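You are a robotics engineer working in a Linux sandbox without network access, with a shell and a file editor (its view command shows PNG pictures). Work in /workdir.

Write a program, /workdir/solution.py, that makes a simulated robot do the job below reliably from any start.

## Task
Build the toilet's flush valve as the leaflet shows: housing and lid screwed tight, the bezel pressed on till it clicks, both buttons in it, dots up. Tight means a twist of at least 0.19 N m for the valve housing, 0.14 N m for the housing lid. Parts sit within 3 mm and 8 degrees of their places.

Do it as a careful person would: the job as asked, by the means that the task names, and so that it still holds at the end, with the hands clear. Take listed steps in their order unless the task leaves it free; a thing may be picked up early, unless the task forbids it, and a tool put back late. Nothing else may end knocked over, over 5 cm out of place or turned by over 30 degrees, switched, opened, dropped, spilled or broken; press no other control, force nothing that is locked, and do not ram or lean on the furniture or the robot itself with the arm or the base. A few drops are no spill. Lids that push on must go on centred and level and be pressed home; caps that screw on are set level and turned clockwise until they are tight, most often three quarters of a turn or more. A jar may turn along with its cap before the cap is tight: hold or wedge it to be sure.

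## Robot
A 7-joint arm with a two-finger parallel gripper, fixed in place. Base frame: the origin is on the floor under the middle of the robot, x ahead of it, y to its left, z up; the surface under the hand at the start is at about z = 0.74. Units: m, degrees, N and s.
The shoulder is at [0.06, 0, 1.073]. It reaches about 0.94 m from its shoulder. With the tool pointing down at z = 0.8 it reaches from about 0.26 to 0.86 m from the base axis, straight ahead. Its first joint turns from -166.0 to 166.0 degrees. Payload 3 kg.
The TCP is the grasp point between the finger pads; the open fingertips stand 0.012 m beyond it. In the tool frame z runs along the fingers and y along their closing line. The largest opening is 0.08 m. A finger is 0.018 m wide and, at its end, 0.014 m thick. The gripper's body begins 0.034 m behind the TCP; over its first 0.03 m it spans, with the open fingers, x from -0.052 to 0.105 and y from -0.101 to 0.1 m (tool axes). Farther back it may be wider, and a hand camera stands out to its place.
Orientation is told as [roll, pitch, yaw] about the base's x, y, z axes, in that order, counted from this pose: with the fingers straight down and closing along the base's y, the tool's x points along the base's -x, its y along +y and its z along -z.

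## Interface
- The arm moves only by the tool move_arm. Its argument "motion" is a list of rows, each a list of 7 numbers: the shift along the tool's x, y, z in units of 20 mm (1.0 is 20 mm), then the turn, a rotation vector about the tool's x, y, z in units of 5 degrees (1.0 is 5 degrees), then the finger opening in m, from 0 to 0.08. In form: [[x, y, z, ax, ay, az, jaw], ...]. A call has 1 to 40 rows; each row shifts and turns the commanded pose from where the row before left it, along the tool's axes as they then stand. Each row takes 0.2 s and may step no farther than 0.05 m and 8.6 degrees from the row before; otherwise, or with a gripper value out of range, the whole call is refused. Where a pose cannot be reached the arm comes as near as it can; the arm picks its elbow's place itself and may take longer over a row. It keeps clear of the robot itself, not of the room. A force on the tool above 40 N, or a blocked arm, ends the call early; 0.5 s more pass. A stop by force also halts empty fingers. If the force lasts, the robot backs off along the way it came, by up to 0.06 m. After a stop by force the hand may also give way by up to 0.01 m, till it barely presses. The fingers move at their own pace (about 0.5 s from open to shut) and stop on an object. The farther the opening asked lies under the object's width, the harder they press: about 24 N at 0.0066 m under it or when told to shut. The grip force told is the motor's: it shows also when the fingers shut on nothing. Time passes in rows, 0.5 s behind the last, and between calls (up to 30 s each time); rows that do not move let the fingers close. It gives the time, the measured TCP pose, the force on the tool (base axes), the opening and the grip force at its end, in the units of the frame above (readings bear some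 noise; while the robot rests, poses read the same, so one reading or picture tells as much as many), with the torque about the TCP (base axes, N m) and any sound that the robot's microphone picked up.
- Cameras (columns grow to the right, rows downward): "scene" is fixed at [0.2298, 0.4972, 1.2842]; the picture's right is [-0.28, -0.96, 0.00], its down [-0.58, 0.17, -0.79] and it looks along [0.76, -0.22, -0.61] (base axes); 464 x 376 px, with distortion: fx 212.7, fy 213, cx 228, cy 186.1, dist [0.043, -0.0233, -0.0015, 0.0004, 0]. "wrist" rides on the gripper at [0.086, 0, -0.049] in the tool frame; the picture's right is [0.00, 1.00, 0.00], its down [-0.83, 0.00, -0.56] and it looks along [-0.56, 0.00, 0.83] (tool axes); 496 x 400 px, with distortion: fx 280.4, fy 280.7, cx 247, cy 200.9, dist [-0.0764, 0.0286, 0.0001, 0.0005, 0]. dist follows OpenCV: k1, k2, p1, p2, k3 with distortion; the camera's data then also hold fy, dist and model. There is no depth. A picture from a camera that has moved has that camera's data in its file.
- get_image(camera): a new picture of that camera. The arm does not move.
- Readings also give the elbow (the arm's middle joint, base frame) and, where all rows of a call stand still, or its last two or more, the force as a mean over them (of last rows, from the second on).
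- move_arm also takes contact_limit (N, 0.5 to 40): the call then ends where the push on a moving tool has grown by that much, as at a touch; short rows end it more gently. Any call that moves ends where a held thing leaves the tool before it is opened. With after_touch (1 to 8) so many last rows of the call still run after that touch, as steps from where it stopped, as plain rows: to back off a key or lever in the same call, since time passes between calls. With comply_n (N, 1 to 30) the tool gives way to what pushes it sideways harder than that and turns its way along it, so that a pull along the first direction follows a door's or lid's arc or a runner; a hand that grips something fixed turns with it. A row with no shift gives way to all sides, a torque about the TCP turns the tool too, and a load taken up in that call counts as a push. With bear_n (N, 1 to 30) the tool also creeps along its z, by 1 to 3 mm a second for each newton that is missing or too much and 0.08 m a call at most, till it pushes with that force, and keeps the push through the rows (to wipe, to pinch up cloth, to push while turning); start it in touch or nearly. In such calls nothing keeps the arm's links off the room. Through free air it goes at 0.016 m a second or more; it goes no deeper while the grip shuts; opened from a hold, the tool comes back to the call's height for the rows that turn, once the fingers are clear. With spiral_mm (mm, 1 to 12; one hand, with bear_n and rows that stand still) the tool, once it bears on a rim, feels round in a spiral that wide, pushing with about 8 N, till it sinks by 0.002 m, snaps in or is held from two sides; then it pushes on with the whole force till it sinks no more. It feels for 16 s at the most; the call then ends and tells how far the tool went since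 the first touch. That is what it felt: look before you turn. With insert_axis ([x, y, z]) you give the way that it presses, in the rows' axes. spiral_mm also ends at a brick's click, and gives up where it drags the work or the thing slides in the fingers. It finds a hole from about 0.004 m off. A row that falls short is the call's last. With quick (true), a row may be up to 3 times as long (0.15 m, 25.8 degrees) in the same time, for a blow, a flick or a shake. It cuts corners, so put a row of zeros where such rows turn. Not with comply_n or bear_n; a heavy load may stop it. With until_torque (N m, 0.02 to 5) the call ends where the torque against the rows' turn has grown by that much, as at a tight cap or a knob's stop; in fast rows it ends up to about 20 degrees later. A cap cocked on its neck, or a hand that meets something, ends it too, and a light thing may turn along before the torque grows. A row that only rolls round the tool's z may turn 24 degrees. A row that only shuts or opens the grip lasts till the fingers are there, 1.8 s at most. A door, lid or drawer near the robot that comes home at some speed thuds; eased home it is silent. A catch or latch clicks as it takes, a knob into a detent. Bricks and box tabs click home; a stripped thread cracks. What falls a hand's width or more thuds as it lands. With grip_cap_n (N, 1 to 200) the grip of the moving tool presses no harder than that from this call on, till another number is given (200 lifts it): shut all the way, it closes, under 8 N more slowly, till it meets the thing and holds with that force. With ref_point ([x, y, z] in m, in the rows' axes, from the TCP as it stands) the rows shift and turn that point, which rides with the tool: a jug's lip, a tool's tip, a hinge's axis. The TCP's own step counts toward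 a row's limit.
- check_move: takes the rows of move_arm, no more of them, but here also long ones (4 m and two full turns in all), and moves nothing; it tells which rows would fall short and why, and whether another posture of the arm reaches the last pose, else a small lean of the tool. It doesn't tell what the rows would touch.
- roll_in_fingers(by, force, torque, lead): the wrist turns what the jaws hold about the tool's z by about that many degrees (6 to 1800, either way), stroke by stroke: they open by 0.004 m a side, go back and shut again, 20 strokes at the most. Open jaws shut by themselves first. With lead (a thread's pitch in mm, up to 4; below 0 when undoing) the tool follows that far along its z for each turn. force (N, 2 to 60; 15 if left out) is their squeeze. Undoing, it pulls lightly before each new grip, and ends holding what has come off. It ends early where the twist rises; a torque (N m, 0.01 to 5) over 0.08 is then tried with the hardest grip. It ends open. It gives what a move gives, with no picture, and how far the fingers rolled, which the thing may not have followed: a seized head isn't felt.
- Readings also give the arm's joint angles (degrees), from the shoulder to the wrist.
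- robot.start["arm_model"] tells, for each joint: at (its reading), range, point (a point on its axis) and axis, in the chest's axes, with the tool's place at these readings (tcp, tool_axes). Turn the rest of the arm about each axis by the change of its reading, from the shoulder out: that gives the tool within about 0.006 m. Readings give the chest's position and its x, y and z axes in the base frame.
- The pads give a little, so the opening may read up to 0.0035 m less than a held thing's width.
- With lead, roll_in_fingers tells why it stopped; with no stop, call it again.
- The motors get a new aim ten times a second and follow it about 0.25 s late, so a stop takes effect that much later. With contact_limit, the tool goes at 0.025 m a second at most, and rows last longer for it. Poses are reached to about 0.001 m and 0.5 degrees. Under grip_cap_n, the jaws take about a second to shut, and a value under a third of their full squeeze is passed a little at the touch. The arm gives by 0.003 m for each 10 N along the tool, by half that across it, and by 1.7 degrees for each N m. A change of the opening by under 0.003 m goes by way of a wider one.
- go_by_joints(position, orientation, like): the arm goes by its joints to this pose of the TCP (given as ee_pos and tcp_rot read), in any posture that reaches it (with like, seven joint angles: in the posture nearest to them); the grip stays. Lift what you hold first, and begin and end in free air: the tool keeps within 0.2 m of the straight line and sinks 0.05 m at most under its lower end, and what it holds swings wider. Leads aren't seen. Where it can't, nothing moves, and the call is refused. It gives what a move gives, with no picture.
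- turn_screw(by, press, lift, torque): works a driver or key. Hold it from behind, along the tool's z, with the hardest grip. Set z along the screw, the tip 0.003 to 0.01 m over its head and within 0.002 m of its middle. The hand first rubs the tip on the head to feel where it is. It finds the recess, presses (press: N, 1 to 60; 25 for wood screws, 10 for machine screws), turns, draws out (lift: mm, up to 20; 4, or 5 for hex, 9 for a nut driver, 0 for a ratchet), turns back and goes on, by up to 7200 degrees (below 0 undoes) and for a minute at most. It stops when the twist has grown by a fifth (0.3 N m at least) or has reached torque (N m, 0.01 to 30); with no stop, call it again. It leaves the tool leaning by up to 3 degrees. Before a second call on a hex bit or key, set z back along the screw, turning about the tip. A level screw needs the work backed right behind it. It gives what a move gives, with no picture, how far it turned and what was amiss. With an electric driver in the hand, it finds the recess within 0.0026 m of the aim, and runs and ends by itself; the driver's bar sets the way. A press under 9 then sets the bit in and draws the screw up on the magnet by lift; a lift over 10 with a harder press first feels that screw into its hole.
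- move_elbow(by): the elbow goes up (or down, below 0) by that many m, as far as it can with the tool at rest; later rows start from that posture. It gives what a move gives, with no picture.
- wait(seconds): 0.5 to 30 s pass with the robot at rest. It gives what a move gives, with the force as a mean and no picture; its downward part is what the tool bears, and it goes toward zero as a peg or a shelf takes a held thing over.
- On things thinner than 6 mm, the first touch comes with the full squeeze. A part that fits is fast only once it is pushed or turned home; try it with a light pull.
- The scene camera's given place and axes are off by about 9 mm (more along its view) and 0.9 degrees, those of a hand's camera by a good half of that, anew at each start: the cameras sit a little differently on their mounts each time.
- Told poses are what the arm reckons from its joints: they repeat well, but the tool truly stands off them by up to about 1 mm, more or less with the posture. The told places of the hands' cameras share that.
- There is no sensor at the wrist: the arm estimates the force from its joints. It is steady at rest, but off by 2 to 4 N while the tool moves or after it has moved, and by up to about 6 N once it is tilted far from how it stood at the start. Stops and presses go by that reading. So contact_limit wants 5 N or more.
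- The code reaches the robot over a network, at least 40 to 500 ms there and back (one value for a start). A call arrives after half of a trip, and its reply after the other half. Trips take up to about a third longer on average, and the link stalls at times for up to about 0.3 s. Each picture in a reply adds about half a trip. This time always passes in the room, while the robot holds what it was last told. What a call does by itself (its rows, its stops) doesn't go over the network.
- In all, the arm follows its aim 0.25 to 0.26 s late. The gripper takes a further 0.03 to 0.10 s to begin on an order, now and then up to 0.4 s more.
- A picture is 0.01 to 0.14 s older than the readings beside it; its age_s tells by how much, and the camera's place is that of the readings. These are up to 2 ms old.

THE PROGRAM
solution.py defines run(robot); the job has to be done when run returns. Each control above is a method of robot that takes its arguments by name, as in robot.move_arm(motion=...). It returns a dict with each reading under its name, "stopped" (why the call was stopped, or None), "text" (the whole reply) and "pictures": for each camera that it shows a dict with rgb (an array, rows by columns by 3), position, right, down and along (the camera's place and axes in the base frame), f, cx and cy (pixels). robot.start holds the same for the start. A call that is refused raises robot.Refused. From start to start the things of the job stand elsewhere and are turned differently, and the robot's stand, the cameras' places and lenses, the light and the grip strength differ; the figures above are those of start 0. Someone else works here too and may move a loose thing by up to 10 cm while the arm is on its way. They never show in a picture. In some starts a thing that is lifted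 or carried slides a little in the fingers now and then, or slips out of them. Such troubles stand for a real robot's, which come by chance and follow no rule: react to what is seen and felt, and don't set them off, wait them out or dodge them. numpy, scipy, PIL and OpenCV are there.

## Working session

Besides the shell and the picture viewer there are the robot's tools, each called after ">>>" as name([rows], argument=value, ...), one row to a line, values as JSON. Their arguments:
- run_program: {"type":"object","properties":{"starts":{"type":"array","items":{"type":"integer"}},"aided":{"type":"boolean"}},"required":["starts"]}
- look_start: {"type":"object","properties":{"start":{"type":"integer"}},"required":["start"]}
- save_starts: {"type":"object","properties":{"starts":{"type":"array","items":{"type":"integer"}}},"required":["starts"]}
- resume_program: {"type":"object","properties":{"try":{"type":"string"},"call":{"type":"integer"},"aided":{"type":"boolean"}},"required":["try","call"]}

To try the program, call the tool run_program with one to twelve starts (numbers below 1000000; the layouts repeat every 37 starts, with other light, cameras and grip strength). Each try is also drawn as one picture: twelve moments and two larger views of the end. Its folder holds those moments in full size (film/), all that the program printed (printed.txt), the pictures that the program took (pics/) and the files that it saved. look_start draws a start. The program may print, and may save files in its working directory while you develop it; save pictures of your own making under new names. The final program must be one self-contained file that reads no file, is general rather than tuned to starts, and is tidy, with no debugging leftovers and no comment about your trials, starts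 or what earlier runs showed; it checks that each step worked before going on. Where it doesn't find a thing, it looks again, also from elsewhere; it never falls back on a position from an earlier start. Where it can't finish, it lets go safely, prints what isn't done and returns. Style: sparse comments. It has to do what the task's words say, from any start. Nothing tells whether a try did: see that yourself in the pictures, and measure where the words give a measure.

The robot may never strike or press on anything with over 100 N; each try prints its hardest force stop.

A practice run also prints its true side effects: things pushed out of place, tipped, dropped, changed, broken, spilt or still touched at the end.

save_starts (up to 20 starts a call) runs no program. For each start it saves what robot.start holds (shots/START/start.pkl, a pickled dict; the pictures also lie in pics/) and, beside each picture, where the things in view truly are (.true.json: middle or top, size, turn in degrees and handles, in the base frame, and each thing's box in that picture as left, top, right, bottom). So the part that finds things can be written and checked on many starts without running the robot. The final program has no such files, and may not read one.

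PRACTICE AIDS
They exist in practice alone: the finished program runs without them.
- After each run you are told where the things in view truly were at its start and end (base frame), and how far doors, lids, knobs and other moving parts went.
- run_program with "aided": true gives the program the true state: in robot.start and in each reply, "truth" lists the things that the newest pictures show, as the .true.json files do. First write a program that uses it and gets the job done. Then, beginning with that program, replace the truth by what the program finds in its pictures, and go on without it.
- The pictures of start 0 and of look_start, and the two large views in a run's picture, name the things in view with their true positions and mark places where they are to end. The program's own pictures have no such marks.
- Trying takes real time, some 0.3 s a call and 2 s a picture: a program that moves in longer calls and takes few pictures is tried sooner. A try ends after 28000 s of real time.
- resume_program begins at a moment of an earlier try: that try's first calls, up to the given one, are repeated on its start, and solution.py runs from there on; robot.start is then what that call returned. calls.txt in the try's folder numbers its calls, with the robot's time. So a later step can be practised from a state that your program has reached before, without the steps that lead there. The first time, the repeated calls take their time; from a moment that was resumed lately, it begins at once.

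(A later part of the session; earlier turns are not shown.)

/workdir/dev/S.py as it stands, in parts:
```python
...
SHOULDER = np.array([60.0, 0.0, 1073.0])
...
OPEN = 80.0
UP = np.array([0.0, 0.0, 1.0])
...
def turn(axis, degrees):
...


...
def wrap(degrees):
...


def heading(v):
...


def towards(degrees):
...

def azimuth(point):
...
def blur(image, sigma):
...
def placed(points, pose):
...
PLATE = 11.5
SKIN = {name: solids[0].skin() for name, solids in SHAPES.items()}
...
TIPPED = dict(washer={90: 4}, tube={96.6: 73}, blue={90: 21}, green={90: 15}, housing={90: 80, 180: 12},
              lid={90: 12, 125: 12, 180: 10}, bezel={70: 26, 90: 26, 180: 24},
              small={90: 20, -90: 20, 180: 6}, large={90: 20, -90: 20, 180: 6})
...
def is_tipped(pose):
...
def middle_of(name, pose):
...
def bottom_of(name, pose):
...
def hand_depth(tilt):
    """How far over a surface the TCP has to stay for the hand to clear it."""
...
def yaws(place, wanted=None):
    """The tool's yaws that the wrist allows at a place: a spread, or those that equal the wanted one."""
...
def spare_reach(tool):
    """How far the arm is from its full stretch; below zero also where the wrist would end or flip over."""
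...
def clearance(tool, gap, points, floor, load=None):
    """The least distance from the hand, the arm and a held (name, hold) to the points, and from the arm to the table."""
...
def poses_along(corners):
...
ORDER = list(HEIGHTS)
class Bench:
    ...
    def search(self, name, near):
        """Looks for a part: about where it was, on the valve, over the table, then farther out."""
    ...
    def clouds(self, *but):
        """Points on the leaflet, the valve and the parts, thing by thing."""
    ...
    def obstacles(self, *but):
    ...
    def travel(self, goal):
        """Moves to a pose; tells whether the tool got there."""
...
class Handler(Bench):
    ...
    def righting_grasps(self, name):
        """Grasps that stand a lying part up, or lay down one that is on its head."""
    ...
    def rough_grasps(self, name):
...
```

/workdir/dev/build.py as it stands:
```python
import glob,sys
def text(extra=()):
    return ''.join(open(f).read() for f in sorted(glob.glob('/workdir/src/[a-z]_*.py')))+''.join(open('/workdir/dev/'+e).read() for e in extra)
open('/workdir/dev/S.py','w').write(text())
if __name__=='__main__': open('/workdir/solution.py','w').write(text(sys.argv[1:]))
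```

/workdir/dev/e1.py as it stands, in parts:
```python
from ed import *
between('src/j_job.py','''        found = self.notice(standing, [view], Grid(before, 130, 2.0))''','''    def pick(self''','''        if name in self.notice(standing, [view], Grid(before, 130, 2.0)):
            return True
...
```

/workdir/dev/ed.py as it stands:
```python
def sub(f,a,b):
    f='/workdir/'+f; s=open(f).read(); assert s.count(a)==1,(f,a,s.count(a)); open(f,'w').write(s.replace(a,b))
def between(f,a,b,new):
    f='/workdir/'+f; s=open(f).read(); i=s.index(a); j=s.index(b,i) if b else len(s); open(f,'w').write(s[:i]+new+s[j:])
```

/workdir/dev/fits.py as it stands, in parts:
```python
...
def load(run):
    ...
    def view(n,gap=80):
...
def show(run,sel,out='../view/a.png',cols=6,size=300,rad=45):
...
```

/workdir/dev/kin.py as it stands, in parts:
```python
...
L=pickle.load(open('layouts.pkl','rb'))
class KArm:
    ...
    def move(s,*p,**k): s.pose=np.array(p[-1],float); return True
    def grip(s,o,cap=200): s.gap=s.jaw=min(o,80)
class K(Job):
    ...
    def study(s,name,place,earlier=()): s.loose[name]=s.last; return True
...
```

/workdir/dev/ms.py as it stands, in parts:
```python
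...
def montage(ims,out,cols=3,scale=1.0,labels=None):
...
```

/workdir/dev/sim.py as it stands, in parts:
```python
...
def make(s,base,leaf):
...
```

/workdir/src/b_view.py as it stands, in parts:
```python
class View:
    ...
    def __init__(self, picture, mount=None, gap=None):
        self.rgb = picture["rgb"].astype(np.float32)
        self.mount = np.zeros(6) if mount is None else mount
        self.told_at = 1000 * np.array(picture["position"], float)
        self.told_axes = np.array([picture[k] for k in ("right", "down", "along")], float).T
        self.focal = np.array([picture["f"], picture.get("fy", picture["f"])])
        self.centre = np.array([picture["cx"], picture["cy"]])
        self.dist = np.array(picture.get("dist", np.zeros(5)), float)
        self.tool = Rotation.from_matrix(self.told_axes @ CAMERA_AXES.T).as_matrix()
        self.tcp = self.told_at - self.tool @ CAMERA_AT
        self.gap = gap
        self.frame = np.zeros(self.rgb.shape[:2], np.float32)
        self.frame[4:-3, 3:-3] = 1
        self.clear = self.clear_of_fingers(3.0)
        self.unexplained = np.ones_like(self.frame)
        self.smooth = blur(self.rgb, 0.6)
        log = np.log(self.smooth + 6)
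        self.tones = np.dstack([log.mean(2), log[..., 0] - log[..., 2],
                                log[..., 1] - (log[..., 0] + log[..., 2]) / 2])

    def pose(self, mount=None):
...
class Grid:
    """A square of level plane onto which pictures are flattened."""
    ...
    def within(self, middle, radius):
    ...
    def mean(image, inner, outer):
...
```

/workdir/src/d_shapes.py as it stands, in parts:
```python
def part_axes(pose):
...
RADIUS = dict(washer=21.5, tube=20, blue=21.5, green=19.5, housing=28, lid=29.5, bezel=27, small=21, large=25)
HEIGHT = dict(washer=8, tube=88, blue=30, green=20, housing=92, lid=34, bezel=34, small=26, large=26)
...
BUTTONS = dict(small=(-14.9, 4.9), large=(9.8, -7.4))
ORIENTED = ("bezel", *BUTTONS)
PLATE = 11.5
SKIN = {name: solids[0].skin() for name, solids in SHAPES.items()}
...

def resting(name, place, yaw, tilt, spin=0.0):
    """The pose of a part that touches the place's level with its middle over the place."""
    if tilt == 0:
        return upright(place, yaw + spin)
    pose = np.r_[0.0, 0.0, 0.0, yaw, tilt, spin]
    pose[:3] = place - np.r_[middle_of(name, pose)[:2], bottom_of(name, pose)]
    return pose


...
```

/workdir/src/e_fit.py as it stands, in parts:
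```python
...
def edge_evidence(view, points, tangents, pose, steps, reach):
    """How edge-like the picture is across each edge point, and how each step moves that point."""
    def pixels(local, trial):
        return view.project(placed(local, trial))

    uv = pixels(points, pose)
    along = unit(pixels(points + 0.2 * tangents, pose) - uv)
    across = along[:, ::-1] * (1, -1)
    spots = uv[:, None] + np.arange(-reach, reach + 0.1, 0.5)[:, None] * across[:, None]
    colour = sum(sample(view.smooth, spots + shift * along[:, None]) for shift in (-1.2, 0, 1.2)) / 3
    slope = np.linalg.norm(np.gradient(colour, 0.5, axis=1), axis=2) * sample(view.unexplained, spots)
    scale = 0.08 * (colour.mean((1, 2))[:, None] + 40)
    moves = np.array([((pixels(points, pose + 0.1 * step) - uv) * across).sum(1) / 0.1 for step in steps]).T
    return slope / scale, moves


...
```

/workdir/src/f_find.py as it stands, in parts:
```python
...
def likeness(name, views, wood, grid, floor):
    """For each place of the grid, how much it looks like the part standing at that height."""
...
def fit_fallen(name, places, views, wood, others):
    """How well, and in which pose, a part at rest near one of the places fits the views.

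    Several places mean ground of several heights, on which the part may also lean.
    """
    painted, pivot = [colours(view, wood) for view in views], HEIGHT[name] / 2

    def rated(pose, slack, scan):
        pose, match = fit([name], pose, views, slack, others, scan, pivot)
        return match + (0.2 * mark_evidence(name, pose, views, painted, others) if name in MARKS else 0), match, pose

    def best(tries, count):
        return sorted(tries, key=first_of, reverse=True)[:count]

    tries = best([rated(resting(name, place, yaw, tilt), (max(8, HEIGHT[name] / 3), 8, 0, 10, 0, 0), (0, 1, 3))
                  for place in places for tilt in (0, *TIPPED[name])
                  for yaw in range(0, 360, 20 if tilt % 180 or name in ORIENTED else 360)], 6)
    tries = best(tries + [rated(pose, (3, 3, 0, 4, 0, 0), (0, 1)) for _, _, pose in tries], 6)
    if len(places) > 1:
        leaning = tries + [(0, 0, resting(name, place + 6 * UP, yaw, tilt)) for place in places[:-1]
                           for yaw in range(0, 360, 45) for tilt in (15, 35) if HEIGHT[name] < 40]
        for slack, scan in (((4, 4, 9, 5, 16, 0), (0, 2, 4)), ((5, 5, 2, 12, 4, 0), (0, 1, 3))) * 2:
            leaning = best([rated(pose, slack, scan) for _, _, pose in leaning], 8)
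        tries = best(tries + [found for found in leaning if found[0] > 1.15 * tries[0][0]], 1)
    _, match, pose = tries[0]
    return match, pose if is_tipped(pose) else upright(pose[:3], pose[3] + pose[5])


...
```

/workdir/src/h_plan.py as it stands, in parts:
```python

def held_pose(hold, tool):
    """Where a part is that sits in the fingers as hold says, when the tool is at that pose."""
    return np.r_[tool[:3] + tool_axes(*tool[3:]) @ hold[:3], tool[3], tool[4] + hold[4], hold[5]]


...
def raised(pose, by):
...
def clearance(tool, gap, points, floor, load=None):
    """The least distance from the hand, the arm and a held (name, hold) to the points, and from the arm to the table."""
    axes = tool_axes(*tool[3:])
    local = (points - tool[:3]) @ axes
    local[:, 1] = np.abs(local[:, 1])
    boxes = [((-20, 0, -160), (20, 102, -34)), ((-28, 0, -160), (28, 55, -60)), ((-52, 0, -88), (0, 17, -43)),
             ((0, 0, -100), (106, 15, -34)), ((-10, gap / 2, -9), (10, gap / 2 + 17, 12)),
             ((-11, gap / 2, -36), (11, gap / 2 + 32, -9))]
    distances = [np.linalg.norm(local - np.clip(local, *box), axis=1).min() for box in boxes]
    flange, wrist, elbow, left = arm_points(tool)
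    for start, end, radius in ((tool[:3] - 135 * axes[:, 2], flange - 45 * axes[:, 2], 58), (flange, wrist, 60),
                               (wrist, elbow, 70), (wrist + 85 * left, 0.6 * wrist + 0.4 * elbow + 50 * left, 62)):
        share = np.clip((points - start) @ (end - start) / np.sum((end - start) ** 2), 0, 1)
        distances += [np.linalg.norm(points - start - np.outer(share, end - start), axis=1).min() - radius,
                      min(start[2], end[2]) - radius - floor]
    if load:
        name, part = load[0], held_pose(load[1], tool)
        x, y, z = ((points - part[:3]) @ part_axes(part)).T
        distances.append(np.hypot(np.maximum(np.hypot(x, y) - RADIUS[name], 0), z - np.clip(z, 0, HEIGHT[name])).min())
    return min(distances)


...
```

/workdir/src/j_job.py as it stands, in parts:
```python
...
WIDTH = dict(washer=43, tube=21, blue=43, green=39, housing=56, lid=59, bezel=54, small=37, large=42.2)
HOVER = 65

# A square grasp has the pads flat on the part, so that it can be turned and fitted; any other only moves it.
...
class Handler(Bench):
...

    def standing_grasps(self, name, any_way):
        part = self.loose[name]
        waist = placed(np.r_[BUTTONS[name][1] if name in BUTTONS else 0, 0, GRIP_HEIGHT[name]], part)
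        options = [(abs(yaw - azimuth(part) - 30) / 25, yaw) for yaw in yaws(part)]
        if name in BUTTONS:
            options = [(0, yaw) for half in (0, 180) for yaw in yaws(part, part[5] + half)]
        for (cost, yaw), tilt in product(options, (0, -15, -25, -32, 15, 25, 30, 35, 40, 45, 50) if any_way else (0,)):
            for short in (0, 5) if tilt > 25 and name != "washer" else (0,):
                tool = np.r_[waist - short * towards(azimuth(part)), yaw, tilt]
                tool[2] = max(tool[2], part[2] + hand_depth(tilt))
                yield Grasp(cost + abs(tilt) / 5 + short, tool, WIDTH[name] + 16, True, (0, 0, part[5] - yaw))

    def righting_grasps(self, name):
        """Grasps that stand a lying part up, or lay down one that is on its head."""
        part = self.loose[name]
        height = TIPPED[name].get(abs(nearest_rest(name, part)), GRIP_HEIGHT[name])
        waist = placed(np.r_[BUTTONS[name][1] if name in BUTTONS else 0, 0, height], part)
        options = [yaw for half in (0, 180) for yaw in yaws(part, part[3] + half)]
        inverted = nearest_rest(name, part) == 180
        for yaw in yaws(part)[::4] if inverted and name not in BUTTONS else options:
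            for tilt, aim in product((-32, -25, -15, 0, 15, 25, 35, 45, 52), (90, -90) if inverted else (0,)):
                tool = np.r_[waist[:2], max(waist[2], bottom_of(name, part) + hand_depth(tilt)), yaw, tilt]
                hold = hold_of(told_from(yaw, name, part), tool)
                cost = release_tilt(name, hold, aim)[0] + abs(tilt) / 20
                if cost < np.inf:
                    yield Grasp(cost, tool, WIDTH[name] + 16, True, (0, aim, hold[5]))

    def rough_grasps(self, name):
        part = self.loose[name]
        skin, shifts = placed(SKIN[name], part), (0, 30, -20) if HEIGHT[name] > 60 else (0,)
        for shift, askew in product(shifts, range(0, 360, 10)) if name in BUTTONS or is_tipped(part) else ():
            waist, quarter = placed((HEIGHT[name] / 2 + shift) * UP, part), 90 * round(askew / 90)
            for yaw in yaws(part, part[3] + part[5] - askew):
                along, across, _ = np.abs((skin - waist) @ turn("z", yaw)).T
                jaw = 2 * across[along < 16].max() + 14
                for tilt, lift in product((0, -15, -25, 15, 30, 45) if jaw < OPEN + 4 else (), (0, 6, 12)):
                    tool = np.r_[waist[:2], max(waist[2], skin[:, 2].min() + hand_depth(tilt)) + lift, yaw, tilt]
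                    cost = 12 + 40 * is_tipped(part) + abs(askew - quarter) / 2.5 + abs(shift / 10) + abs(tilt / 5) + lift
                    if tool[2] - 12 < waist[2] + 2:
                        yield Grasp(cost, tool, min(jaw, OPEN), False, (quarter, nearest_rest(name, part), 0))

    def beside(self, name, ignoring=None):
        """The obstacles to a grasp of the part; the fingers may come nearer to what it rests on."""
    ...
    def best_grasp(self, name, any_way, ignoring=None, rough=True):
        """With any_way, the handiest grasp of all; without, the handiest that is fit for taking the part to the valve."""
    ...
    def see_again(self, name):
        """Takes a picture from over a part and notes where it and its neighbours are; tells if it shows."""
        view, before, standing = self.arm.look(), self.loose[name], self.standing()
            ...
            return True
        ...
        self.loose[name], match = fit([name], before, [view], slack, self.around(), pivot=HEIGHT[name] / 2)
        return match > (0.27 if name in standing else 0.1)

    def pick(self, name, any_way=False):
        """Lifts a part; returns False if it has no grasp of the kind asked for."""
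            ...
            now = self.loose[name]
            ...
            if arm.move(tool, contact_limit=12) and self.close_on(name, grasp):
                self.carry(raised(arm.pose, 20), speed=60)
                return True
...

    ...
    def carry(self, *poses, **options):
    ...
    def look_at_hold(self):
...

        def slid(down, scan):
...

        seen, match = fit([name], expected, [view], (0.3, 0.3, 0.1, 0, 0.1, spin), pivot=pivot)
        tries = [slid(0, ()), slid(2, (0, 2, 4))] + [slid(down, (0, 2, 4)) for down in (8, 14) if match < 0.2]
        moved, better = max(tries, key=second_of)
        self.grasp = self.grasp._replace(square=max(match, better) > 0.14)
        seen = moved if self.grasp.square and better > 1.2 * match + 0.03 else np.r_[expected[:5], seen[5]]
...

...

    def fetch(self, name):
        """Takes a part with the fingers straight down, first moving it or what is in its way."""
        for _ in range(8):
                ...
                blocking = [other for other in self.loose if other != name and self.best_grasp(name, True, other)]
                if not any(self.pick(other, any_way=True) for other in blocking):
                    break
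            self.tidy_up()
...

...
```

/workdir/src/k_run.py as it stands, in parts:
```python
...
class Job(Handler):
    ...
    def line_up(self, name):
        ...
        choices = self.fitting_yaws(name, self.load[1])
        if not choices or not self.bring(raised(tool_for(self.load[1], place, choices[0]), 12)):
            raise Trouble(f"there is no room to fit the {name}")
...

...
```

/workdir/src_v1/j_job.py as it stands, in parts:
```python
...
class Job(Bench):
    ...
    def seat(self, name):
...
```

View /workdir/view/a.png

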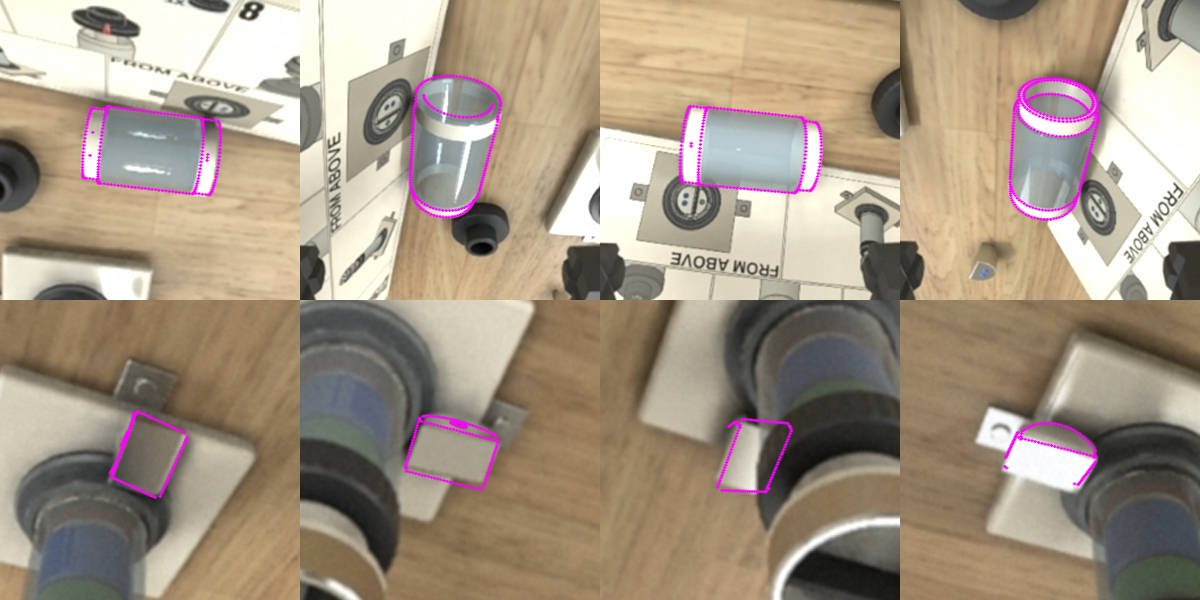

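```bash
cd /workdir/dev; cat kin.py; python3 - <<'E'
from fits import *
ims,lab=show('027_start45',lambda c,n,k: n=='housing' and c in('look_at_hold','close_on'),size=300,rad=70)
montage(ims[:8],'../view/a.png',4,1.0,lab[:8])
E
```

```text
# kinematic whole-job check: perfect perception, planner as is
from sim import *
import pickle
from scipy.spatial import cKDTree
L=pickle.load(open('layouts.pkl','rb'))
class KArm:
    def __init__(s,j): s.pose=np.r_[500,0,1030,0,0.]; s.gap=s.jaw=80; s.j=j; s.reply={'stopped':None}
    def is_twisted(s): return False
    def raise_elbow(s): pass
    def move(s,*p,**k): s.pose=np.array(p[-1],float); return True
    def grip(s,o,cap=200): s.gap=s.jaw=min(o,80)
class K(Job):
    moved=None; drop=None
    def see_again(s,name):
        if s.moved==name:
            s.moved=None; p=s.loose[name].copy(); tree=cKDTree(s.obstacles(name)[:,:2])
            for _ in range(200):
                q=p[:2]+s.rng.uniform(40,100)*towards(s.rng.uniform(0,360))[:2]
                if tree.query(q)[0]>RADIUS[name]+10 and s.in_field(q) and np.linalg.norm(q-SHOULDER[:2])<880: s.loose[name][:2]=q; s.note.append(f'moved {name}{q}'); break
        return True
    def close_on(s,name,grasp):
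        seen=told_from(s.arm.pose[3],name,s.loose.pop(name)); s.load,s.grasp=(name,hold_of(seen,s.arm.pose)),grasp; s.arm.gap=WIDTH[name] if grasp.square else grasp.jaw-14
        s.room=min(s.room,clearance(s.arm.pose,grasp.jaw,s.obstacles(),740)); return True
    def look_at_hold(s): return None,held_pose(s.load[1],s.arm.pose)
    def study(s,name,place,earlier=()): s.loose[name]=s.last; return True
    def resting_pose(s,spot,tool): s.last=super().resting_pose(spot,tool); return s.last
    def set_down(s): s.note.append(s.load[0]+('' if s.grasp.square else '(r)')+f'{s.grasp.tool[4]:.0f}'); super().set_down()
    def insert(s,name):
        seat=s.seat(name); place=np.r_[seat[:2],740+HEIGHTS[name][0]+10]; ch=s.fitting_yaws(name,s.load[1])
        if not ch or not s.bring(raised(tool_for(s.load[1],place,ch[0]),12)): raise Trouble('no room to fit '+name)
        if s.drop==name:
            s.drop=None; s.load=None; tree=cKDTree(s.obstacles()); s.arm.pose[2]+=30
            while True:
                p=s.base[:3]+s.rng.uniform(55,200)*towards(s.rng.uniform(0,360)); tilt=s.rng.choice([0]+list(TIPPED[name]))
                if np.abs((p-s.base[:3])@part_axes(s.base)).max()<65: p=p+PLATE*UP
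                pose=resting(name,p,s.rng.uniform(0,360),tilt)
                if tree.query(placed(SKIN[name],pose))[0].min()>4 and s.in_field(p[:2]): break
            s.loose[name]=pose; s.note.append(f'drop {name}{(p-s.base[:3])}{pose[3:5]}'); raise Trouble('slip')
        s.arm.pose=tool_for(s.load[1],seat[:3],ch[0])
    def screw(s,*a): return True
    def inspect(s,name): return s.seat(name)
def go(s,seed,mode):
    j=make(s,*L[s]); j.__class__=K; j.arm=KArm(j); j.rng=np.random.default_rng([s,seed]); j.note=[]; j.room=99; t=time.time()
    if 'j' in mode:
        for name in ORDER: j.moved=name; j.see_again(name); j.loose[name][5]=j.rng.uniform(0,360)
        j.note=[]
    if 'm' in mode: j.moved=str(j.rng.choice(ORDER))
    if 'd' in mode: j.drop=str(j.rng.choice(ORDER[1:]))
    try:
        for name in ORDER: j.add(name)
        r='ok'
    except Trouble as e: r=f'FAIL {e} {j.loose.get(name)} base{j.base[:2]} leaf{j.leaflet}'
    print(s,seed,r,*j.note,f'room{j.room:.0f}',f'{time.time()-t:.0f}s',flush=True); return j
if __name__=='__main__':
    mode=sys.argv[1]
    for seed in range(int(sys.argv[2]),int(sys.argv[3])):
        for s in range(37): go(s,seed,mode)
```

View /workdir/view/a.png

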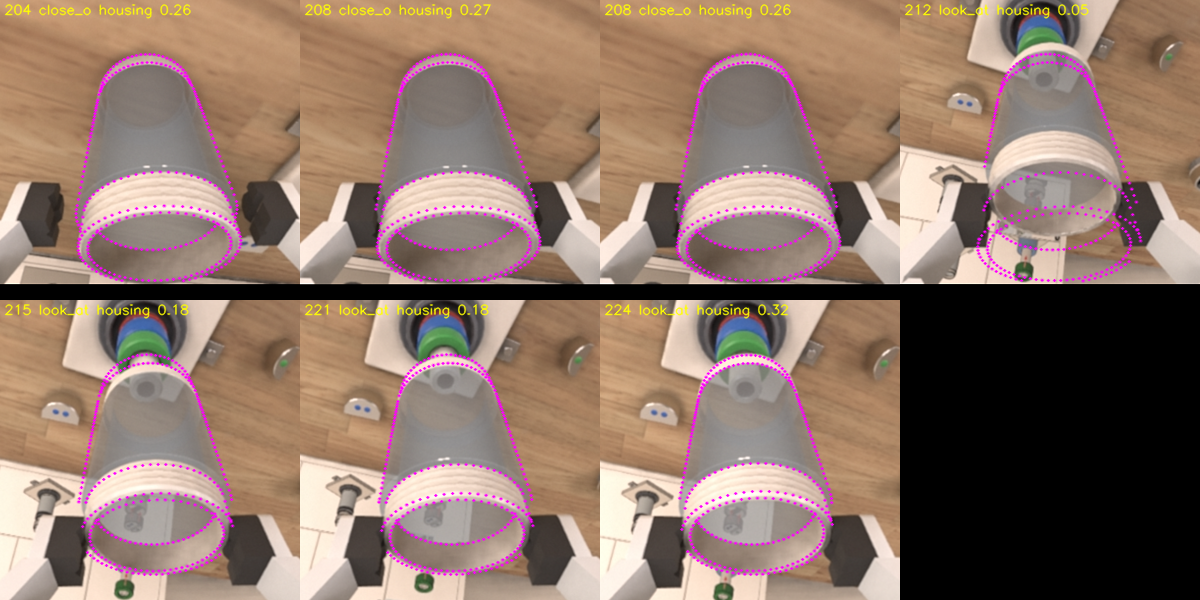

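```bash
cd /workdir/dev; cp -r ../src ../src_v2; python3 - <<'E'
from ed import *
# slides
sub('src/j_job.py',"""        tries = [slid(0, ()), slid(2, (0, 2, 4))] + [slid(down, (0, 2, 4)) for down in (8, 14) if match < 0.2]
        moved, better = max(tries, key=second_of)
""","""        far = np.arange(8, HEIGHT[name] - pivot + 14, 6) if match < 0.2 or name in LONG else ()
        moved, better = max([slid(0, ())] + [slid(down, (0, 2, 4)) for down in (2, *far)], key=second_of)
""")
sub('src/d_shapes.py','''ORIENTED = ("bezel", *BUTTONS)
''','''ORIENTED, LONG = ("bezel", *BUTTONS), ("tube", "housing")
''')
sub('src/j_job.py',"(0, 30, -20) if HEIGHT[name] > 60 else (0,)","(0, 30, -20) if name in LONG else (0,)")
sub('src/f_find.py',"for tilt in (15, 35) if HEIGHT[name] < 40]","for tilt in (15, 35) if name not in LONG]")
sub('src/d_shapes.py','''def resting(name,''','''def distance_to(name, pose, points, extra=0.0):
    """From the part, lengthened at its foot by extra, to the nearest point; below zero for points inside it."""
    x, y, z = ((points - pose[:3]) @ part_axes(pose)).T
    out = np.array([np.hypot(x, y) - RADIUS[name], np.maximum(z - HEIGHT[name], -z - extra)])
    return (np.hypot(*np.maximum(out, 0)) + np.minimum(out.max(0), 0)).min()


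def resting(name,''')
between('src/h_plan.py',"        name, part = load[0], held_pose(load[1], tool)\n","    return min(distances)",
"""        distances.append(distance_to(load[0], held_pose(load[1], tool), points, SAG * (load[0] in LONG)))
""")
sub('src/h_plan.py',"\n\ndef held_pose(","\n\n# Extra room under a long part, which may slide a good way down in the fingers.\nSAG = 12\n\n\ndef held_pose(")
sub('src/k_run.py',"choices[0]), 12)):","choices[0]), 12 + SAG * (name in LONG))):")
sub('src/j_job.py',"self.carry(raised(arm.pose, 20), speed=60)","self.carry(raised(arm.pose, 18 + SAG * (name in LONG)), speed=60)")
# softness
sub('src/b_view.py',"""        log = np.log(self.smooth + 6)
""","""        fine, coarse = (np.percentile(np.hypot(*np.gradient(blur(self.rgb.mean(2), k))), 99.9) for k in (0.6, 2.0))
        self.crispness = float(np.clip(fine / (2.15 * coarse + 1e-6), 0.75, 1))
        log = np.log(self.smooth + 6)
""")
sub('src/e_fit.py',"scale = 0.08 * (colour","scale = 0.08 * view.crispness * (colour")
sub('src/j_job.py',"""        return match > (0.27 if name in standing else 0.1)
""","""        if name not in standing:
            return match > 0.1
        grid = Grid(before, 60, 2.0)
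        looks = likeness(name, [view], self.wood, grid, self.floor)[grid.within(before, 6)].max()
        return match > 0.3 or match * looks > 0.06
""")
sub('dev/kin.py',"ch[0]),12))","ch[0]),12+SAG*(name in LONG)))")
E
python3 s1.py | cut -c1-120; cat sim.py
```

```text
027_start51 tube 107 0.35  -2.4/-0.1:0.38  -6.8/ 0.9:0.35  -9.8/-0.6:0.30 -24.7/ 0.4:0.65 -24.8/ 0.4:0.65
027_start51 tube 110 0.34  -1.2/ 0.7:0.39  -2.4/-0.4:0.38 -15.0/ 1.2:0.33 -24.8/ 0.4:0.65 -24.8/ 0.5:0.65
027_start51 tube 116 0.35  -2.3/ 0.0:0.38  -3.4/-0.8:0.37  -9.2/-0.7:0.33 -24.7/ 0.5:0.65 -24.7/ 0.5:0.65
027_start51 tube 119 0.34  -1.9/ 0.7:0.38  -3.0/-0.4:0.38 -16.0/ 0.7:0.35 -24.6/ 0.6:0.65 -24.7/ 0.6:0.65
027_start53 tube 134 0.39   0.4/-0.1:0.45  -3.5/-5.1:0.33 -11.7/-6.0:0.19 -18.9/-6.4:0.17 -24.8/-2.9:0.19
027_start53 housing 355 0.27   0.4/ 0.1:0.31  -6.8/ 2.6:0.20 -11.0/-0.2:0.23 -18.4/ 2.4:0.13 -21.7/ 4.3:0.11
027_start45 tube 122 0.61  -0.0/-0.0:0.64  -3.9/-4.1:0.38  -9.0/-6.3:0.29 -17.7/ 0.2:0.27 -29.9/ 0.6:0.26
027_start45 housing 212 0.05  -4.2/ 4.9:0.12  -5.2/ 3.8:0.13 -16.6/ 3.6:0.18 -22.6/ 6.8:0.16 -26.5/-6.6:0.11
027_start40 tube 88 0.57  -0.1/-0.1:0.59  -4.6/-5.2:0.36 -10.1/-7.2:0.23 -22.3/-1.4:0.26 -28.5/-1.6:0.27
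027_start40 housing 181 0.34  -0.2/-0.4:0.36 -11.6/-0.3:0.26 -11.6/-0.3:0.26 -15.4/ 0.7:0.14 -23.9/-0.4:0.13
027_start43 tube 108 0.52   0.4/-0.4:0.53  -4.1/-5.3:0.32  -9.8/-7.5:0.23 -16.3/-0.8:0.25 -25.9/-1.2:0.25
027_start43 housing 60 0.31   1.0/ 0.8:0.37 -11.7/-0.7:0.27 -11.7/-0.6:0.27 -21.6/ 1.1:0.13 -26.2/-0.1:0.14
027_start42 tube 114 0.59   0.0/-0.0:0.59  -3.6/-4.6:0.31 -10.0/-7.6:0.20 -21.9/ 0.3:0.19 -29.3/ 3.2:0.19
027_start42 housing 204 0.29  -0.1/-0.4:0.30 -11.4/-0.2:0.24 -11.4/-0.2:0.24 -15.5/-0.1:0.12 -25.6/-0.7:0.09
027_start47 tube 88 0.31   0.2/-0.3:0.34  -6.1/-5.9:0.35 -12.6/-7.3:0.24 -17.4/-6.6:0.23 -27.0/-6.2:0.21
027_start47 housing 178 0.12  -5.6/-0.0:0.32  -5.6/-0.0:0.32 -17.1/-0.0:0.21 -17.1/-0.0:0.21 -20.8/-0.6:0.10
import build,sys,time
from S import *
from data import truth
np.set_printoptions(suppress=True,precision=0,linewidth=200)
class FakeArm: pass
def make(s,base,leaf):
    j=Job.__new__(Job); j.arm=FakeArm(); j.arm.pose=np.r_[500,0,1000,0,0.]; j.arm.gap=80
    T=truth(s); j.floor=740.; j.base=upright([base[0],base[1],740],base[2]); j.leaflet=np.array(leaf,float)
    j.loose={k:upright([*v[:2],740],v[2]) for k,v in T.items() if k in HEIGHTS}; j.built={}; j.load=None; j.failed=[]; j.fallen={}
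    j.table=Grid(polar(550,azimuth(j.base)),700,2.0); j.bare=np.float32(j.table.xy[...,0]>330)
    return j
if __name__=='__main__':
    import json
    for s in (7,9):
        for c in ('scene',):
            for t in json.load(open(f'/workdir/shots/{s}/pics/000_{c}.true.json'))['things']:
                if t['name'] not in __import__('data').KEY: print(t)
```

```bash
cd /workdir/dev; python3 - <<'E'
from ed import *
sub('src/j_job.py',"HOVER = 65\n","HOVER, SHOVE = 65, 60\n")
sub('src/j_job.py',"""    def standing_grasps(self, name, any_way):
""",'''    def at_least(self, name, point, yaw, tilt):
        """The tool pose at a point of a loose part, or as little over it as the ground allows."""
        ground = bottom_of(name, self.loose[name])
        return np.r_[point[:2], max(point[2], ground + hand_depth(abs(tilt)), self.floor + hand_depth(tilt)), yaw, tilt]

    def standing_grasps(self, name, any_way):
''')
sub('src/j_job.py',"""                tool = np.r_[waist - short * towards(azimuth(part)), yaw, tilt]
                tool[2] = max(tool[2], part[2] + hand_depth(tilt))
""","""                tool = self.at_least(name, waist - short * towards(azimuth(part)), yaw, tilt)
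""")
sub('src/j_job.py',"tool = np.r_[waist[:2], max(waist[2], bottom_of(name, part) + hand_depth(tilt)), yaw, tilt]","tool = self.at_least(name, waist, yaw, tilt)")
sub('src/j_job.py',"tool = np.r_[waist[:2], max(waist[2], skin[:, 2].min() + hand_depth(tilt)) + lift, yaw, tilt]","tool = raised(self.at_least(name, waist, yaw, tilt), lift)")
sub('src/j_job.py',"product((0, -15, -25, 15, 30, 45) if jaw","product((0, -15, -25, -33, -40, 15, 30, 45) if jaw")
sub('src/j_job.py',"(0, -15, -25, -32, 15, 25, 30, 35, 40, 45, 50) if any_way","(0, -15, -25, -32, -40, 15, 25, 30, 35, 40, 45, 50) if any_way")
sub('src/j_job.py',"""    def fetch(self, name):
""",'''    def ways_out(self, name):
        """Costs and directions of sliding a part along the table, away from what hems it in."""
        part, points = self.loose[name], self.beside(name)
        tall = points[points[:, 2] > self.floor + 40]
        for way in map(towards, range(0, 360, 20)):
            gaps = [distance_to(name, part + np.r_[by * way, 0, 0, 0], points) for by in range(0, SHOVE + 1, 10)]
            end = middle_of(name, part) + SHOVE * way
            if min(gaps) > min(gaps[0], 0) - 2 and 380 < np.linalg.norm(end[:2] - SHOULDER[:2]) < 850:
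                room = min(np.linalg.norm(tall[:, :2] - end[:2], axis=1).min(), 140)
                yield -room / 3 - 20 * self.bare[self.table.within(end, 80)].mean(), way

    def strokes(self, name):
        """First and last poses of strokes with which the shut fingers can shove a part, the handiest first."""
        part, points = self.loose[name], self.beside(name)
        skin, middle, options = placed(SKIN[name], part), middle_of(name, part), []
        for (cost, way), yaw, tilt in product(self.ways_out(name), yaws(part)[::3], (0, -15, -25, -35, 20, 35)):
            across = np.cross(UP, way)
            low = self.at_least(name, np.r_[middle[:2], 0], yaw, tilt)
            for aside, lift in product((0, 0.6, -0.6), np.arange(0, skin[:, 2].max() + 8 - low[2], 12)):
                tool = raised(low, lift) + np.r_[aside * ((skin - middle) @ across).max() * across, 0, 0]
                options.append((cost + abs(tilt) / 5 + 15 * abs(aside) + lift / 4, tool, np.r_[way, 0, 0]))
        for _, tool, way in sorted(options, key=first_of):
            if clearance(tool, 0, points, self.floor) < 3 or spare_reach(tool) < 0:
                continue
            touch = next((pose for pose in np.linspace(tool - 90 * way, tool, 16)
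                          if clearance(pose, 0, skin, self.floor) < 2), None)
            if touch is None or clearance(touch, np.inf, skin, self.floor) < 4:
                continue
            first, last = touch - 12 * way, touch + SHOVE * way
            down, along = list(poses_along([raised(first, HOVER), first])), list(poses_along([first, last]))
            if (all(spare_reach(pose) > 0 and clearance(pose, 0, points, self.floor) > 3 for pose in down + along)
                    and all(clearance(pose, 0, skin, self.floor) > 3 for pose in down)):
                yield first, last

    def shove(self, name):
        """Pushes a part that the fingers cannot get around into the open; tells whether there was a way."""
        arm = self.arm
        for first, last in islice(self.strokes(name), 4):
            arm.grip(0)
            if self.travel(raised(first, HOVER)):
                if arm.move(first, contact_limit=8):
                    arm.move(last, contact_limit=10)
                end = middle_of(name, self.loose.pop(name)) + (arm.pose - first)[:3]
                arm.move(raised(arm.pose, HOVER), speed=100)
                arm.grip(OPEN)
                if not self.study(name, np.r_[end[:2], self.floor]):
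                    self.search(name, end)
                return True
        return False

    def fetch(self, name):
''')
sub('src/j_job.py',"""                if not any(self.pick(other, any_way=True) for other in blocking):
""","""                if not any(self.pick(other, any_way=True) for other in blocking) and not self.shove(name):
""")
E
cat > mc.py <<'E'
# coverage of grasps and shoves for parts at rest close to the valve or the leaflet
from kin import *
def scene(s,name,where,rng):
    j=make(s,*L[s]); j.arm=KArm(j)
    for o in ORDER[:ORDER.index(name)]: j.built[o]=j.seat(o); del j.loose[o]
    del j.loose[name]; pts=j.obstacles(); pts[pts[:,2]==747,2]=751; tree=cKDTree(pts)
    for _ in range(3000):
        tilt=rng.choice([0]+list(TIPPED[name])*2); yaw=rng.uniform(0,360)
        if where=='v':
            p=j.base[:3]+rng.uniform(40,110)*towards(rng.uniform(0,360))
            if np.abs((p-j.base[:3])@part_axes(j.base)).max()<65: p=p+PLATE*UP
        else:
            p=np.r_[j.leaflet[:2],740]-rng.uniform(5,50)*towards(j.leaflet[2])+rng.uniform(-200,200)*towards(j.leaflet[2]+90)
            if rng.random()<.6: yaw=j.leaflet[2]+90+180*rng.integers(2)+rng.normal()*5
            if np.linalg.norm(p[:2]-SHOULDER[:2])>850: continue
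        pose=resting(name,p,yaw,tilt); sk=placed(SKIN[name],pose); hi=pts[pts[:,2]>p[2]+1]
        if tree.query(sk[sk[:,2]>p[2]+1])[0].min()>1.5 and distance_to(name,pose,hi)>(-6 if name in BUTTONS else -1): j.loose[name]=pose; return j
def trial(s,name,where,seed):
    j=scene(s,name,where,np.random.default_rng([s,seed,ORDER.index(name)]))
    if j is None: return None
    p0=j.loose[name].copy(); out=''; t=time.time()
    for k in range(3):
        if j.best_grasp(name,True): out+='g'; break
        if any(j.best_grasp(name,True,o) for o in j.loose if o!=name): out+='b'; break
        st=next(j.strokes(name),None)
        if st is None: out+='X'; break
        out+='s'; j.loose[name][:3]+=(st[1]-st[0])[:3]*50/72
    if out[-1] in 'Xs' or len(sys.argv)>4: print('  ',s,name,where,seed,out,middle_of(name,p0)-j.base[:3],p0[3:5],'r',np.linalg.norm(middle_of(name,p0)[:2]-j.base[:2]).round(),'az',wrap(heading(middle_of(name,p0)-j.base[:3])-azimuth(j.base)).round(),'R',np.linalg.norm(p0[:2]-SHOULDER[:2]).round(),f'{time.time()-t:.0f}s',flush=True)
    return out
if __name__=='__main__':
    from collections import Counter
    for name in (ORDER if sys.argv[3]=='all' else sys.argv[3].split(',')):
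        print(name,sys.argv[1],dict(Counter(trial(s,name,sys.argv[1],int(sys.argv[2])) for s in range(37))),flush=True)
E
python3 build.py x_log.py; export OMP_NUM_THREADS=1; (timeout 550 python3 mc.py v 0 all > /tmp/v.txt 2>&1 &) ; timeout 550 python3 mc.py l 0 all > /tmp/l.txt 2>&1; sleep 20; cat /tmp/l.txt /tmp/v.txt
```

```text
   23 washer l 0 X [ 199. -201.    4.] [0. 0.] r 283.0 az -66.0 R 739.0 25s
   25 washer l 0 X [ 203. -250.    4.] [0. 0.] r 322.0 az -40.0 R 822.0 14s
   27 washer l 0 X [ 187. -167.    4.] [0. 0.] r 251.0 az -42.0 R 746.0 27s
washer l {'g': 34, 'X': 3}
tube l {'sg': 8, 'g': 28, 'b': 1}
blue l {'g': 34, 'b': 3}
washer v {'g': 34, 'b': 3}
tube v {'g': 37}
blue v {'g': 37}
green v {'g': 37}
housing v {'g': 37}
lid v {'g': 36, 'sg': 1}
bezel v {'g': 37}
   15 small v 0 X [47. 29. 24.] [0. 0.] r 55.0 az -26.0 R 723.0 20s
   26 small v 0 X [-31.  81.   7.] [244. -90.] r 87.0 az 100.0 R 531.0 7s
```

```bash
ps aux | grep mc.py | head; cat /tmp/l.txt /tmp/v.txt; cd /workdir; grep -n "def shove\|def strokes\|def ways_out\|def at_least" src/j_job.py
```

```text
agent     8434  0.0  0.0   4320  2688 ?        S    17:12   0:00 grep mc.py
   23 washer l 0 X [ 199. -201.    4.] [0. 0.] r 283.0 az -66.0 R 739.0 25s
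   25 washer l 0 X [ 203. -250.    4.] [0. 0.] r 322.0 az -40.0 R 822.0 14s
   27 washer l 0 X [ 187. -167.    4.] [0. 0.] r 251.0 az -42.0 R 746.0 27s
washer l {'g': 34, 'X': 3}
tube l {'sg': 8, 'g': 28, 'b': 1}
blue l {'g': 34, 'b': 3}
washer v {'g': 34, 'b': 3}
tube v {'g': 37}
blue v {'g': 37}
green v {'g': 37}
housing v {'g': 37}
lid v {'g': 36, 'sg': 1}
bezel v {'g': 37}
   15 small v 0 X [47. 29. 24.] [0. 0.] r 55.0 az -26.0 R 723.0 20s
   26 small v 0 X [-31.  81.   7.] [244. -90.] r 87.0 az 100.0 R 531.0 7s
30:    def at_least(self, name, point, yaw, tilt):
275:    def ways_out(self, name):
286:    def strokes(self, name):
309:    def shove(self, name):
```

```bash
cd /workdir/dev; export OMP_NUM_THREADS=1; nohup python3 mc.py l 0 housing,green,lid,bezel,small,large > /tmp/l.txt 2>&1 &
cd /workdir/dev; export OMP_NUM_THREADS=1; cat > mc2.py <<'E'
from mc import *
s,name,where,seed=int(sys.argv[1]),sys.argv[2],sys.argv[3],int(sys.argv[4])
j=scene(s,name,where,np.random.default_rng([s,seed,ORDER.index(name)])); p=j.loose[name]
print('part',p,'leaf',j.leaflet,'back',((p[:2]-j.leaflet[:2])@turn('z',j.leaflet[2])[:2,:2]),'base',j.base)
G=list(j.rough_grasps(name))+list(j.righting_grasps(name) if is_tipped(p) else j.standing_grasps(name,True))
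pts=j.beside(name); R=[]
for g in G:
    r=min(spare_reach(g.tool),spare_reach(raised(g.tool,HOVER)))
    if r>=0: R.append((min(clearance(raised(g.tool,b),g.jaw,pts,j.floor) for b in (0,32,65)),r,g))
R.sort(key=lambda x:-x[0]); print(len(G),len(R),['leaf']+[k for k in {'base':0,**j.loose,**j.built} if k!=name])
for c,r,g in R[:4]: print(round(c,1),round(r),g.tool.round(),round(g.jaw),g.square,[round(clearance(g.tool,g.jaw,p,j.floor)) for p in j.clouds(name)])
print([(round(c),round(heading(w))) for c,w in j.ways_out(name)])
E
for a in "23 washer l 0" "25 washer l 0" "27 washer l 0" "15 small v 0" "26 small v 0"; do python3 mc2.py $a; done
```

```text
part [799.  -1. 740.   0.   0. 231.] leaf [820. 152.  -4.] back [ -11. -155.] base [600. 200. 740.   0.   0.   0.]
708 415 ['leaf', 'base', 'tube', 'blue', 'green', 'large', 'small', 'housing', 'lid', 'bezel']
0.0 56 [ 799.   -1.  754. -100.    0.] 59 True [0, 92, 92, 92, 92, 92, 92, 92, 58, 92]
0.0 44 [ 799.   -1.  756. -100.  -15.] 59 True [0, 89, 89, 89, 89, 89, 89, 89, 59, 89]
0.0 61 [ 799.   -1.  756. -100.   15.] 59 True [0, 89, 89, 89, 89, 89, 89, 89, 58, 89]
0.0 59 [ 799.   -1.  757. -100.   25.] 59 True [0, 82, 82, 82, 82, 82, 82, 82, 57, 82]
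[(-21, 0), (-21, 20), (-21, 40), (-22, 60), (-28, 80), (-35, 100), (-41, 120), (-46, 140), (-49, 160), (-50, 180), (-48, -160), (-44, -140), (-39, -120), (-32, -100), (-25, -80), (-21, -60), (-21, -40), (-22, -20)]
part [ 804. -350.  740.    0.    0.  283.] leaf [ 804. -240.    5.] back [ -10. -110.] base [ 601. -100.  740.    0.    0.    0.]
708 167 ['leaf', 'base', 'tube', 'blue', 'green', 'large', 'small', 'housing', 'lid', 'bezel']
1.5 48 [ 804. -350.  768.    5.  -40.] 59 True [1, 73, 73, 73, 73, 73, 73, 73, 73, 73]
0.0 0 [ 804. -350.  757.  -90.  -25.] 59 True [0, 72, 82, 82, 82, 82, 82, 82, 69, 82]
0.0 6 [ 804. -350.  757.  -85.  -25.] 59 True [0, 74, 82, 82, 82, 82, 82, 82, 68, 82]
0.0 10 [ 804. -350.  757.  -85.  -32.] 59 True [0, 58, 74, 74, 74, 74, 74, 74, 51, 74]
[(-22, 40), (-22, 60), (-24, 80), (-31, 100), (-38, 120), (-44, 140), (-48, 160), (-50, 180), (-49, -160), (-46, -140), (-41, -120), (-35, -100)]
part [ 787. -166.  740.    0.    0.  113.] leaf [800. -96.  -2.] back [-10. -71.] base [600.   1. 740.   0.   0.  -0.]
708 388 ['leaf', 'base', 'tube', 'blue', 'green', 'large', 'small', 'housing', 'lid', 'bezel']
0.0 49 [ 787. -166.  754. -113.    0.] 59 True [0, 92, 92, 92, 92, 73, 92, 92, 39, 92]
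0.0 54 [ 787. -166.  756. -113.   15.] 59 True [0, 89, 89, 89, 89, 84, 89, 89, 33, 89]
0.0 53 [ 787. -166.  757. -113.   25.] 59 True [0, 82, 82, 82, 82, 82, 82, 82, 25, 82]
0.0 51 [ 787. -166.  757. -113.   30.] 59 True [0, 76, 76, 76, 76, 76, 76, 76, 21, 76]
[(-21, 0), (-22, 20), (-21, 40), (-20, 60), (-27, 80), (-34, 100), (-40, 120), (-45, 140), (-49, 160), (-50, 180), (-48, -160), (-45, -140), (-39, -120), (-32, -100), (-26, -80), (-22, -60), (-21, -40), (-21, -20)]
part [472. 594. 752.   0.   0. 309.] leaf [508. 776.  43.] back [-150. -108.] base [425. 566. 740.   0.   0.  45.]
561 408 ['leaf', 'base', 'large', 'washer', 'tube', 'blue', 'green', 'housing', 'lid', 'bezel']
0.0 83 [472. 594. 769. -51.  30.] 51 False [62, 0, 88, 0, 0, 0, 0, 0, 0, 7]
0.0 84 [472. 594. 775. -51.  30.] 51 False [65, 0, 94, 0, 0, 0, 0, 0, 0, 4]
0.0 77 [472. 594. 769. -51.  45.] 51 False [58, 0, 66, 0, 0, 0, 4, 0, 7, 13]
0.0 79 [472. 594. 775. -51.  45.] 51 False [61, 0, 72, 0, 0, 0, 0, 0, 3, 13]
[(-47, 0), (-49, 20), (-49, 40), (-47, 60), (-45, 80), (-42, 100), (-38, 120), (-37, -60), (-41, -40), (-45, -20)]
part [564. 169. 747. 244. -90.   0.] leaf [812.  76.   9.] back [-231.  130.] base [600.  99. 740.   0.   0.  -0.]
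250 207 ['leaf', 'base', 'large', 'washer', 'tube', 'blue', 'green', 'housing', 'lid', 'bezel']
2.2 239 [569. 181. 760. -86.   0.] 59 False [98, 28, 98, 28, 22, 11, 13, 4, 3, 2]
1.5 239 [569. 181. 760. 154.   0.] 40 False [98, 16, 98, 28, 25, 17, 16, 8, 6, 2]
1.5 239 [569. 181. 760. 144.   0.] 46 False [98, 21, 98, 20, 18, 11, 13, 5, 3, 2]
1.5 239 [569. 181. 760.  74.   0.] 55 False [98, 18, 98, 23, 21, 16, 18, 9, 8, 2]
[(-58, 80), (-59, 100), (-59, 120), (-58, 140), (-55, 160), (-51, 180)]
```

```bash
cd /workdir/dev; pkill -f mc.py; python3 - <<'E'
from ed import *
sub('src/j_job.py',"""            for aside, lift in product((0, 0.6, -0.6), np.arange(0, skin[:, 2].max() + 8 - low[2], 12)):
""","""            lifts = [lift for lift in (0, 5, 12, 24, 36) if low[2] + lift < skin[:, 2].max() + 8]
            for aside, lift in product((0, 0.6, -0.6), lifts):
""")
sub('dev/mc.py',"        if tree.query(sk","        if where=='l' and (((sk[:,:2]-j.leaflet[:2])@towards(j.leaflet[2])[:2])-(sk[:,2]-740)*.466).max()>0: continue\n        if tree.query(sk")
E
python3 build.py x_log.py; export OMP_NUM_THREADS=1; nohup python3 mc.py l 0 housing,washer,lid,small > /tmp/l.txt 2>&1 &
cd /workdir/dev; export OMP_NUM_THREADS=1; nohup python3 mc.py v 0 small,large > /tmp/v.txt 2>&1 &
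sleep 420; cat /tmp/l.txt /tmp/v.txt
```

```text
   12 housing l 0 sss [ 194. -144.   28.] [96. 90.] r 241.0 az -46.0 R 843.0 97s
   15 housing l 0 sss [ 94. 140.  28.] [299.  90.] r 169.0 az -1.0 R 865.0 79s
   15 small v 0 X [47. 29. 24.] [0. 0.] r 55.0 az -26.0 R 723.0 40s
   28 small v 0 X [ 5. 61. 24.] [0. 0.] r 61.0 az 74.0 R 568.0 39s
small v {'g': 32, 'sg': 3, 'X': 2}
large v {'g': 34, 'sg': 3}
```

```bash
cd /workdir/dev; export OMP_NUM_THREADS=1; cat > mc3.py <<'E'
from mc import *
s,name,where,seed=int(sys.argv[1]),sys.argv[2],sys.argv[3],int(sys.argv[4])
j=scene(s,name,where,np.random.default_rng([s,seed,ORDER.index(name)])); p=j.loose[name]
for k in range(3):
    m=middle_of(name,p); t=time.time()
    print('part',m,p[3:5],'leaf',j.leaflet,'back',((m[:2]-j.leaflet[:2])@turn('z',j.leaflet[2])[:2,:2]),'base',j.base[:2],len(j.beside(name)))
    print([(round(c),round(heading(w))) for c,w in j.ways_out(name)])
    st=next(j.strokes(name),None); print(st,round(heading(st[1]-st[0])),time.time()-t)
    p[:3]+=(st[1]-st[0])[:3]*50/72
E
python3 mc3.py 12 housing l 0; python3 mc3.py 15 housing l 0; cat /tmp/l.txt
```

```text
part [893. -43. 768.] [96. 90.] leaf [904.  84.   9.] back [ -31. -124.] base [700. 101.] 3784
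[(-37, 100), (-44, 120), (-49, 140), (-54, 160), (-56, 180), (-56, -160), (-53, -140), (-49, -120), (-43, -100), (-36, -80)]
(array([879.,  40., 761., -16., -15.]), array([891., -31., 761., -16., -15.])) -80 31.60813331604004
part [902. -92. 768.] [96. 90.] leaf [904.  84.   9.] back [ -30. -174.] base [700. 101.] 3784
[(-36, 100), (-43, 120), (-49, 140), (-54, 160), (-56, 180), (-56, -160), (-53, -140), (-49, -120), (-43, -100)]
(array([915., -16., 793.,  -4., -25.]), array([903., -86., 793.,  -4., -25.])) -100 35.547914266586304
part [ 893. -142.  768.] [96. 90.] leaf [904.  84.   9.] back [ -46. -221.] base [700. 101.] 3784
[(-35, 80), (-42, 100), (-49, 120), (-55, 140), (-59, 160), (-61, 180), (-61, -160), (-61, -140), (-58, -120), (-55, -100)]
(array([909., -53., 781.,  -8., -25.]), array([ 896., -124.,  781.,   -8.,  -25.])) -100 23.404879093170166
part [519. 706. 768.] [299.  90.] leaf [508. 776.  43.] back [-40. -59.] base [425. 566.] 3784
[(-49, -120), (-52, -100), (-50, -80), (-44, -60), (-37, -40)]
(array([460., 756., 793., 230.,  20.]), array([515., 710., 793., 230.,  20.])) -40 21.705066442489624
part [558. 674. 768.] [299.  90.] leaf [508. 776.  43.] back [ -34. -109.] base [425. 566.] 3784
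[(-40, 140), (-52, 180), (-52, -160), (-50, -140), (-52, -120), (-54, -100), (-49, -80), (-42, -60)]
(array([631., 612., 768.,  61., -15.]), array([576., 658., 768.,  61., -15.])) 140 21.249337673187256
part [519. 706. 768.] [299.  90.] leaf [508. 776.  43.] back [-40. -59.] base [425. 566.] 3784
[(-49, -120), (-52, -100), (-50, -80), (-44, -60), (-37, -40)]
(array([460., 756., 793., 230.,  20.]), array([515., 710., 793., 230.,  20.])) -40 19.075050115585327
   12 housing l 0 sss [ 194. -144.   28.] [96. 90.] r 241.0 az -46.0 R 843.0 97s
   15 housing l 0 sss [ 94. 140.  28.] [299.  90.] r 169.0 az -1.0 R 865.0 79s
```

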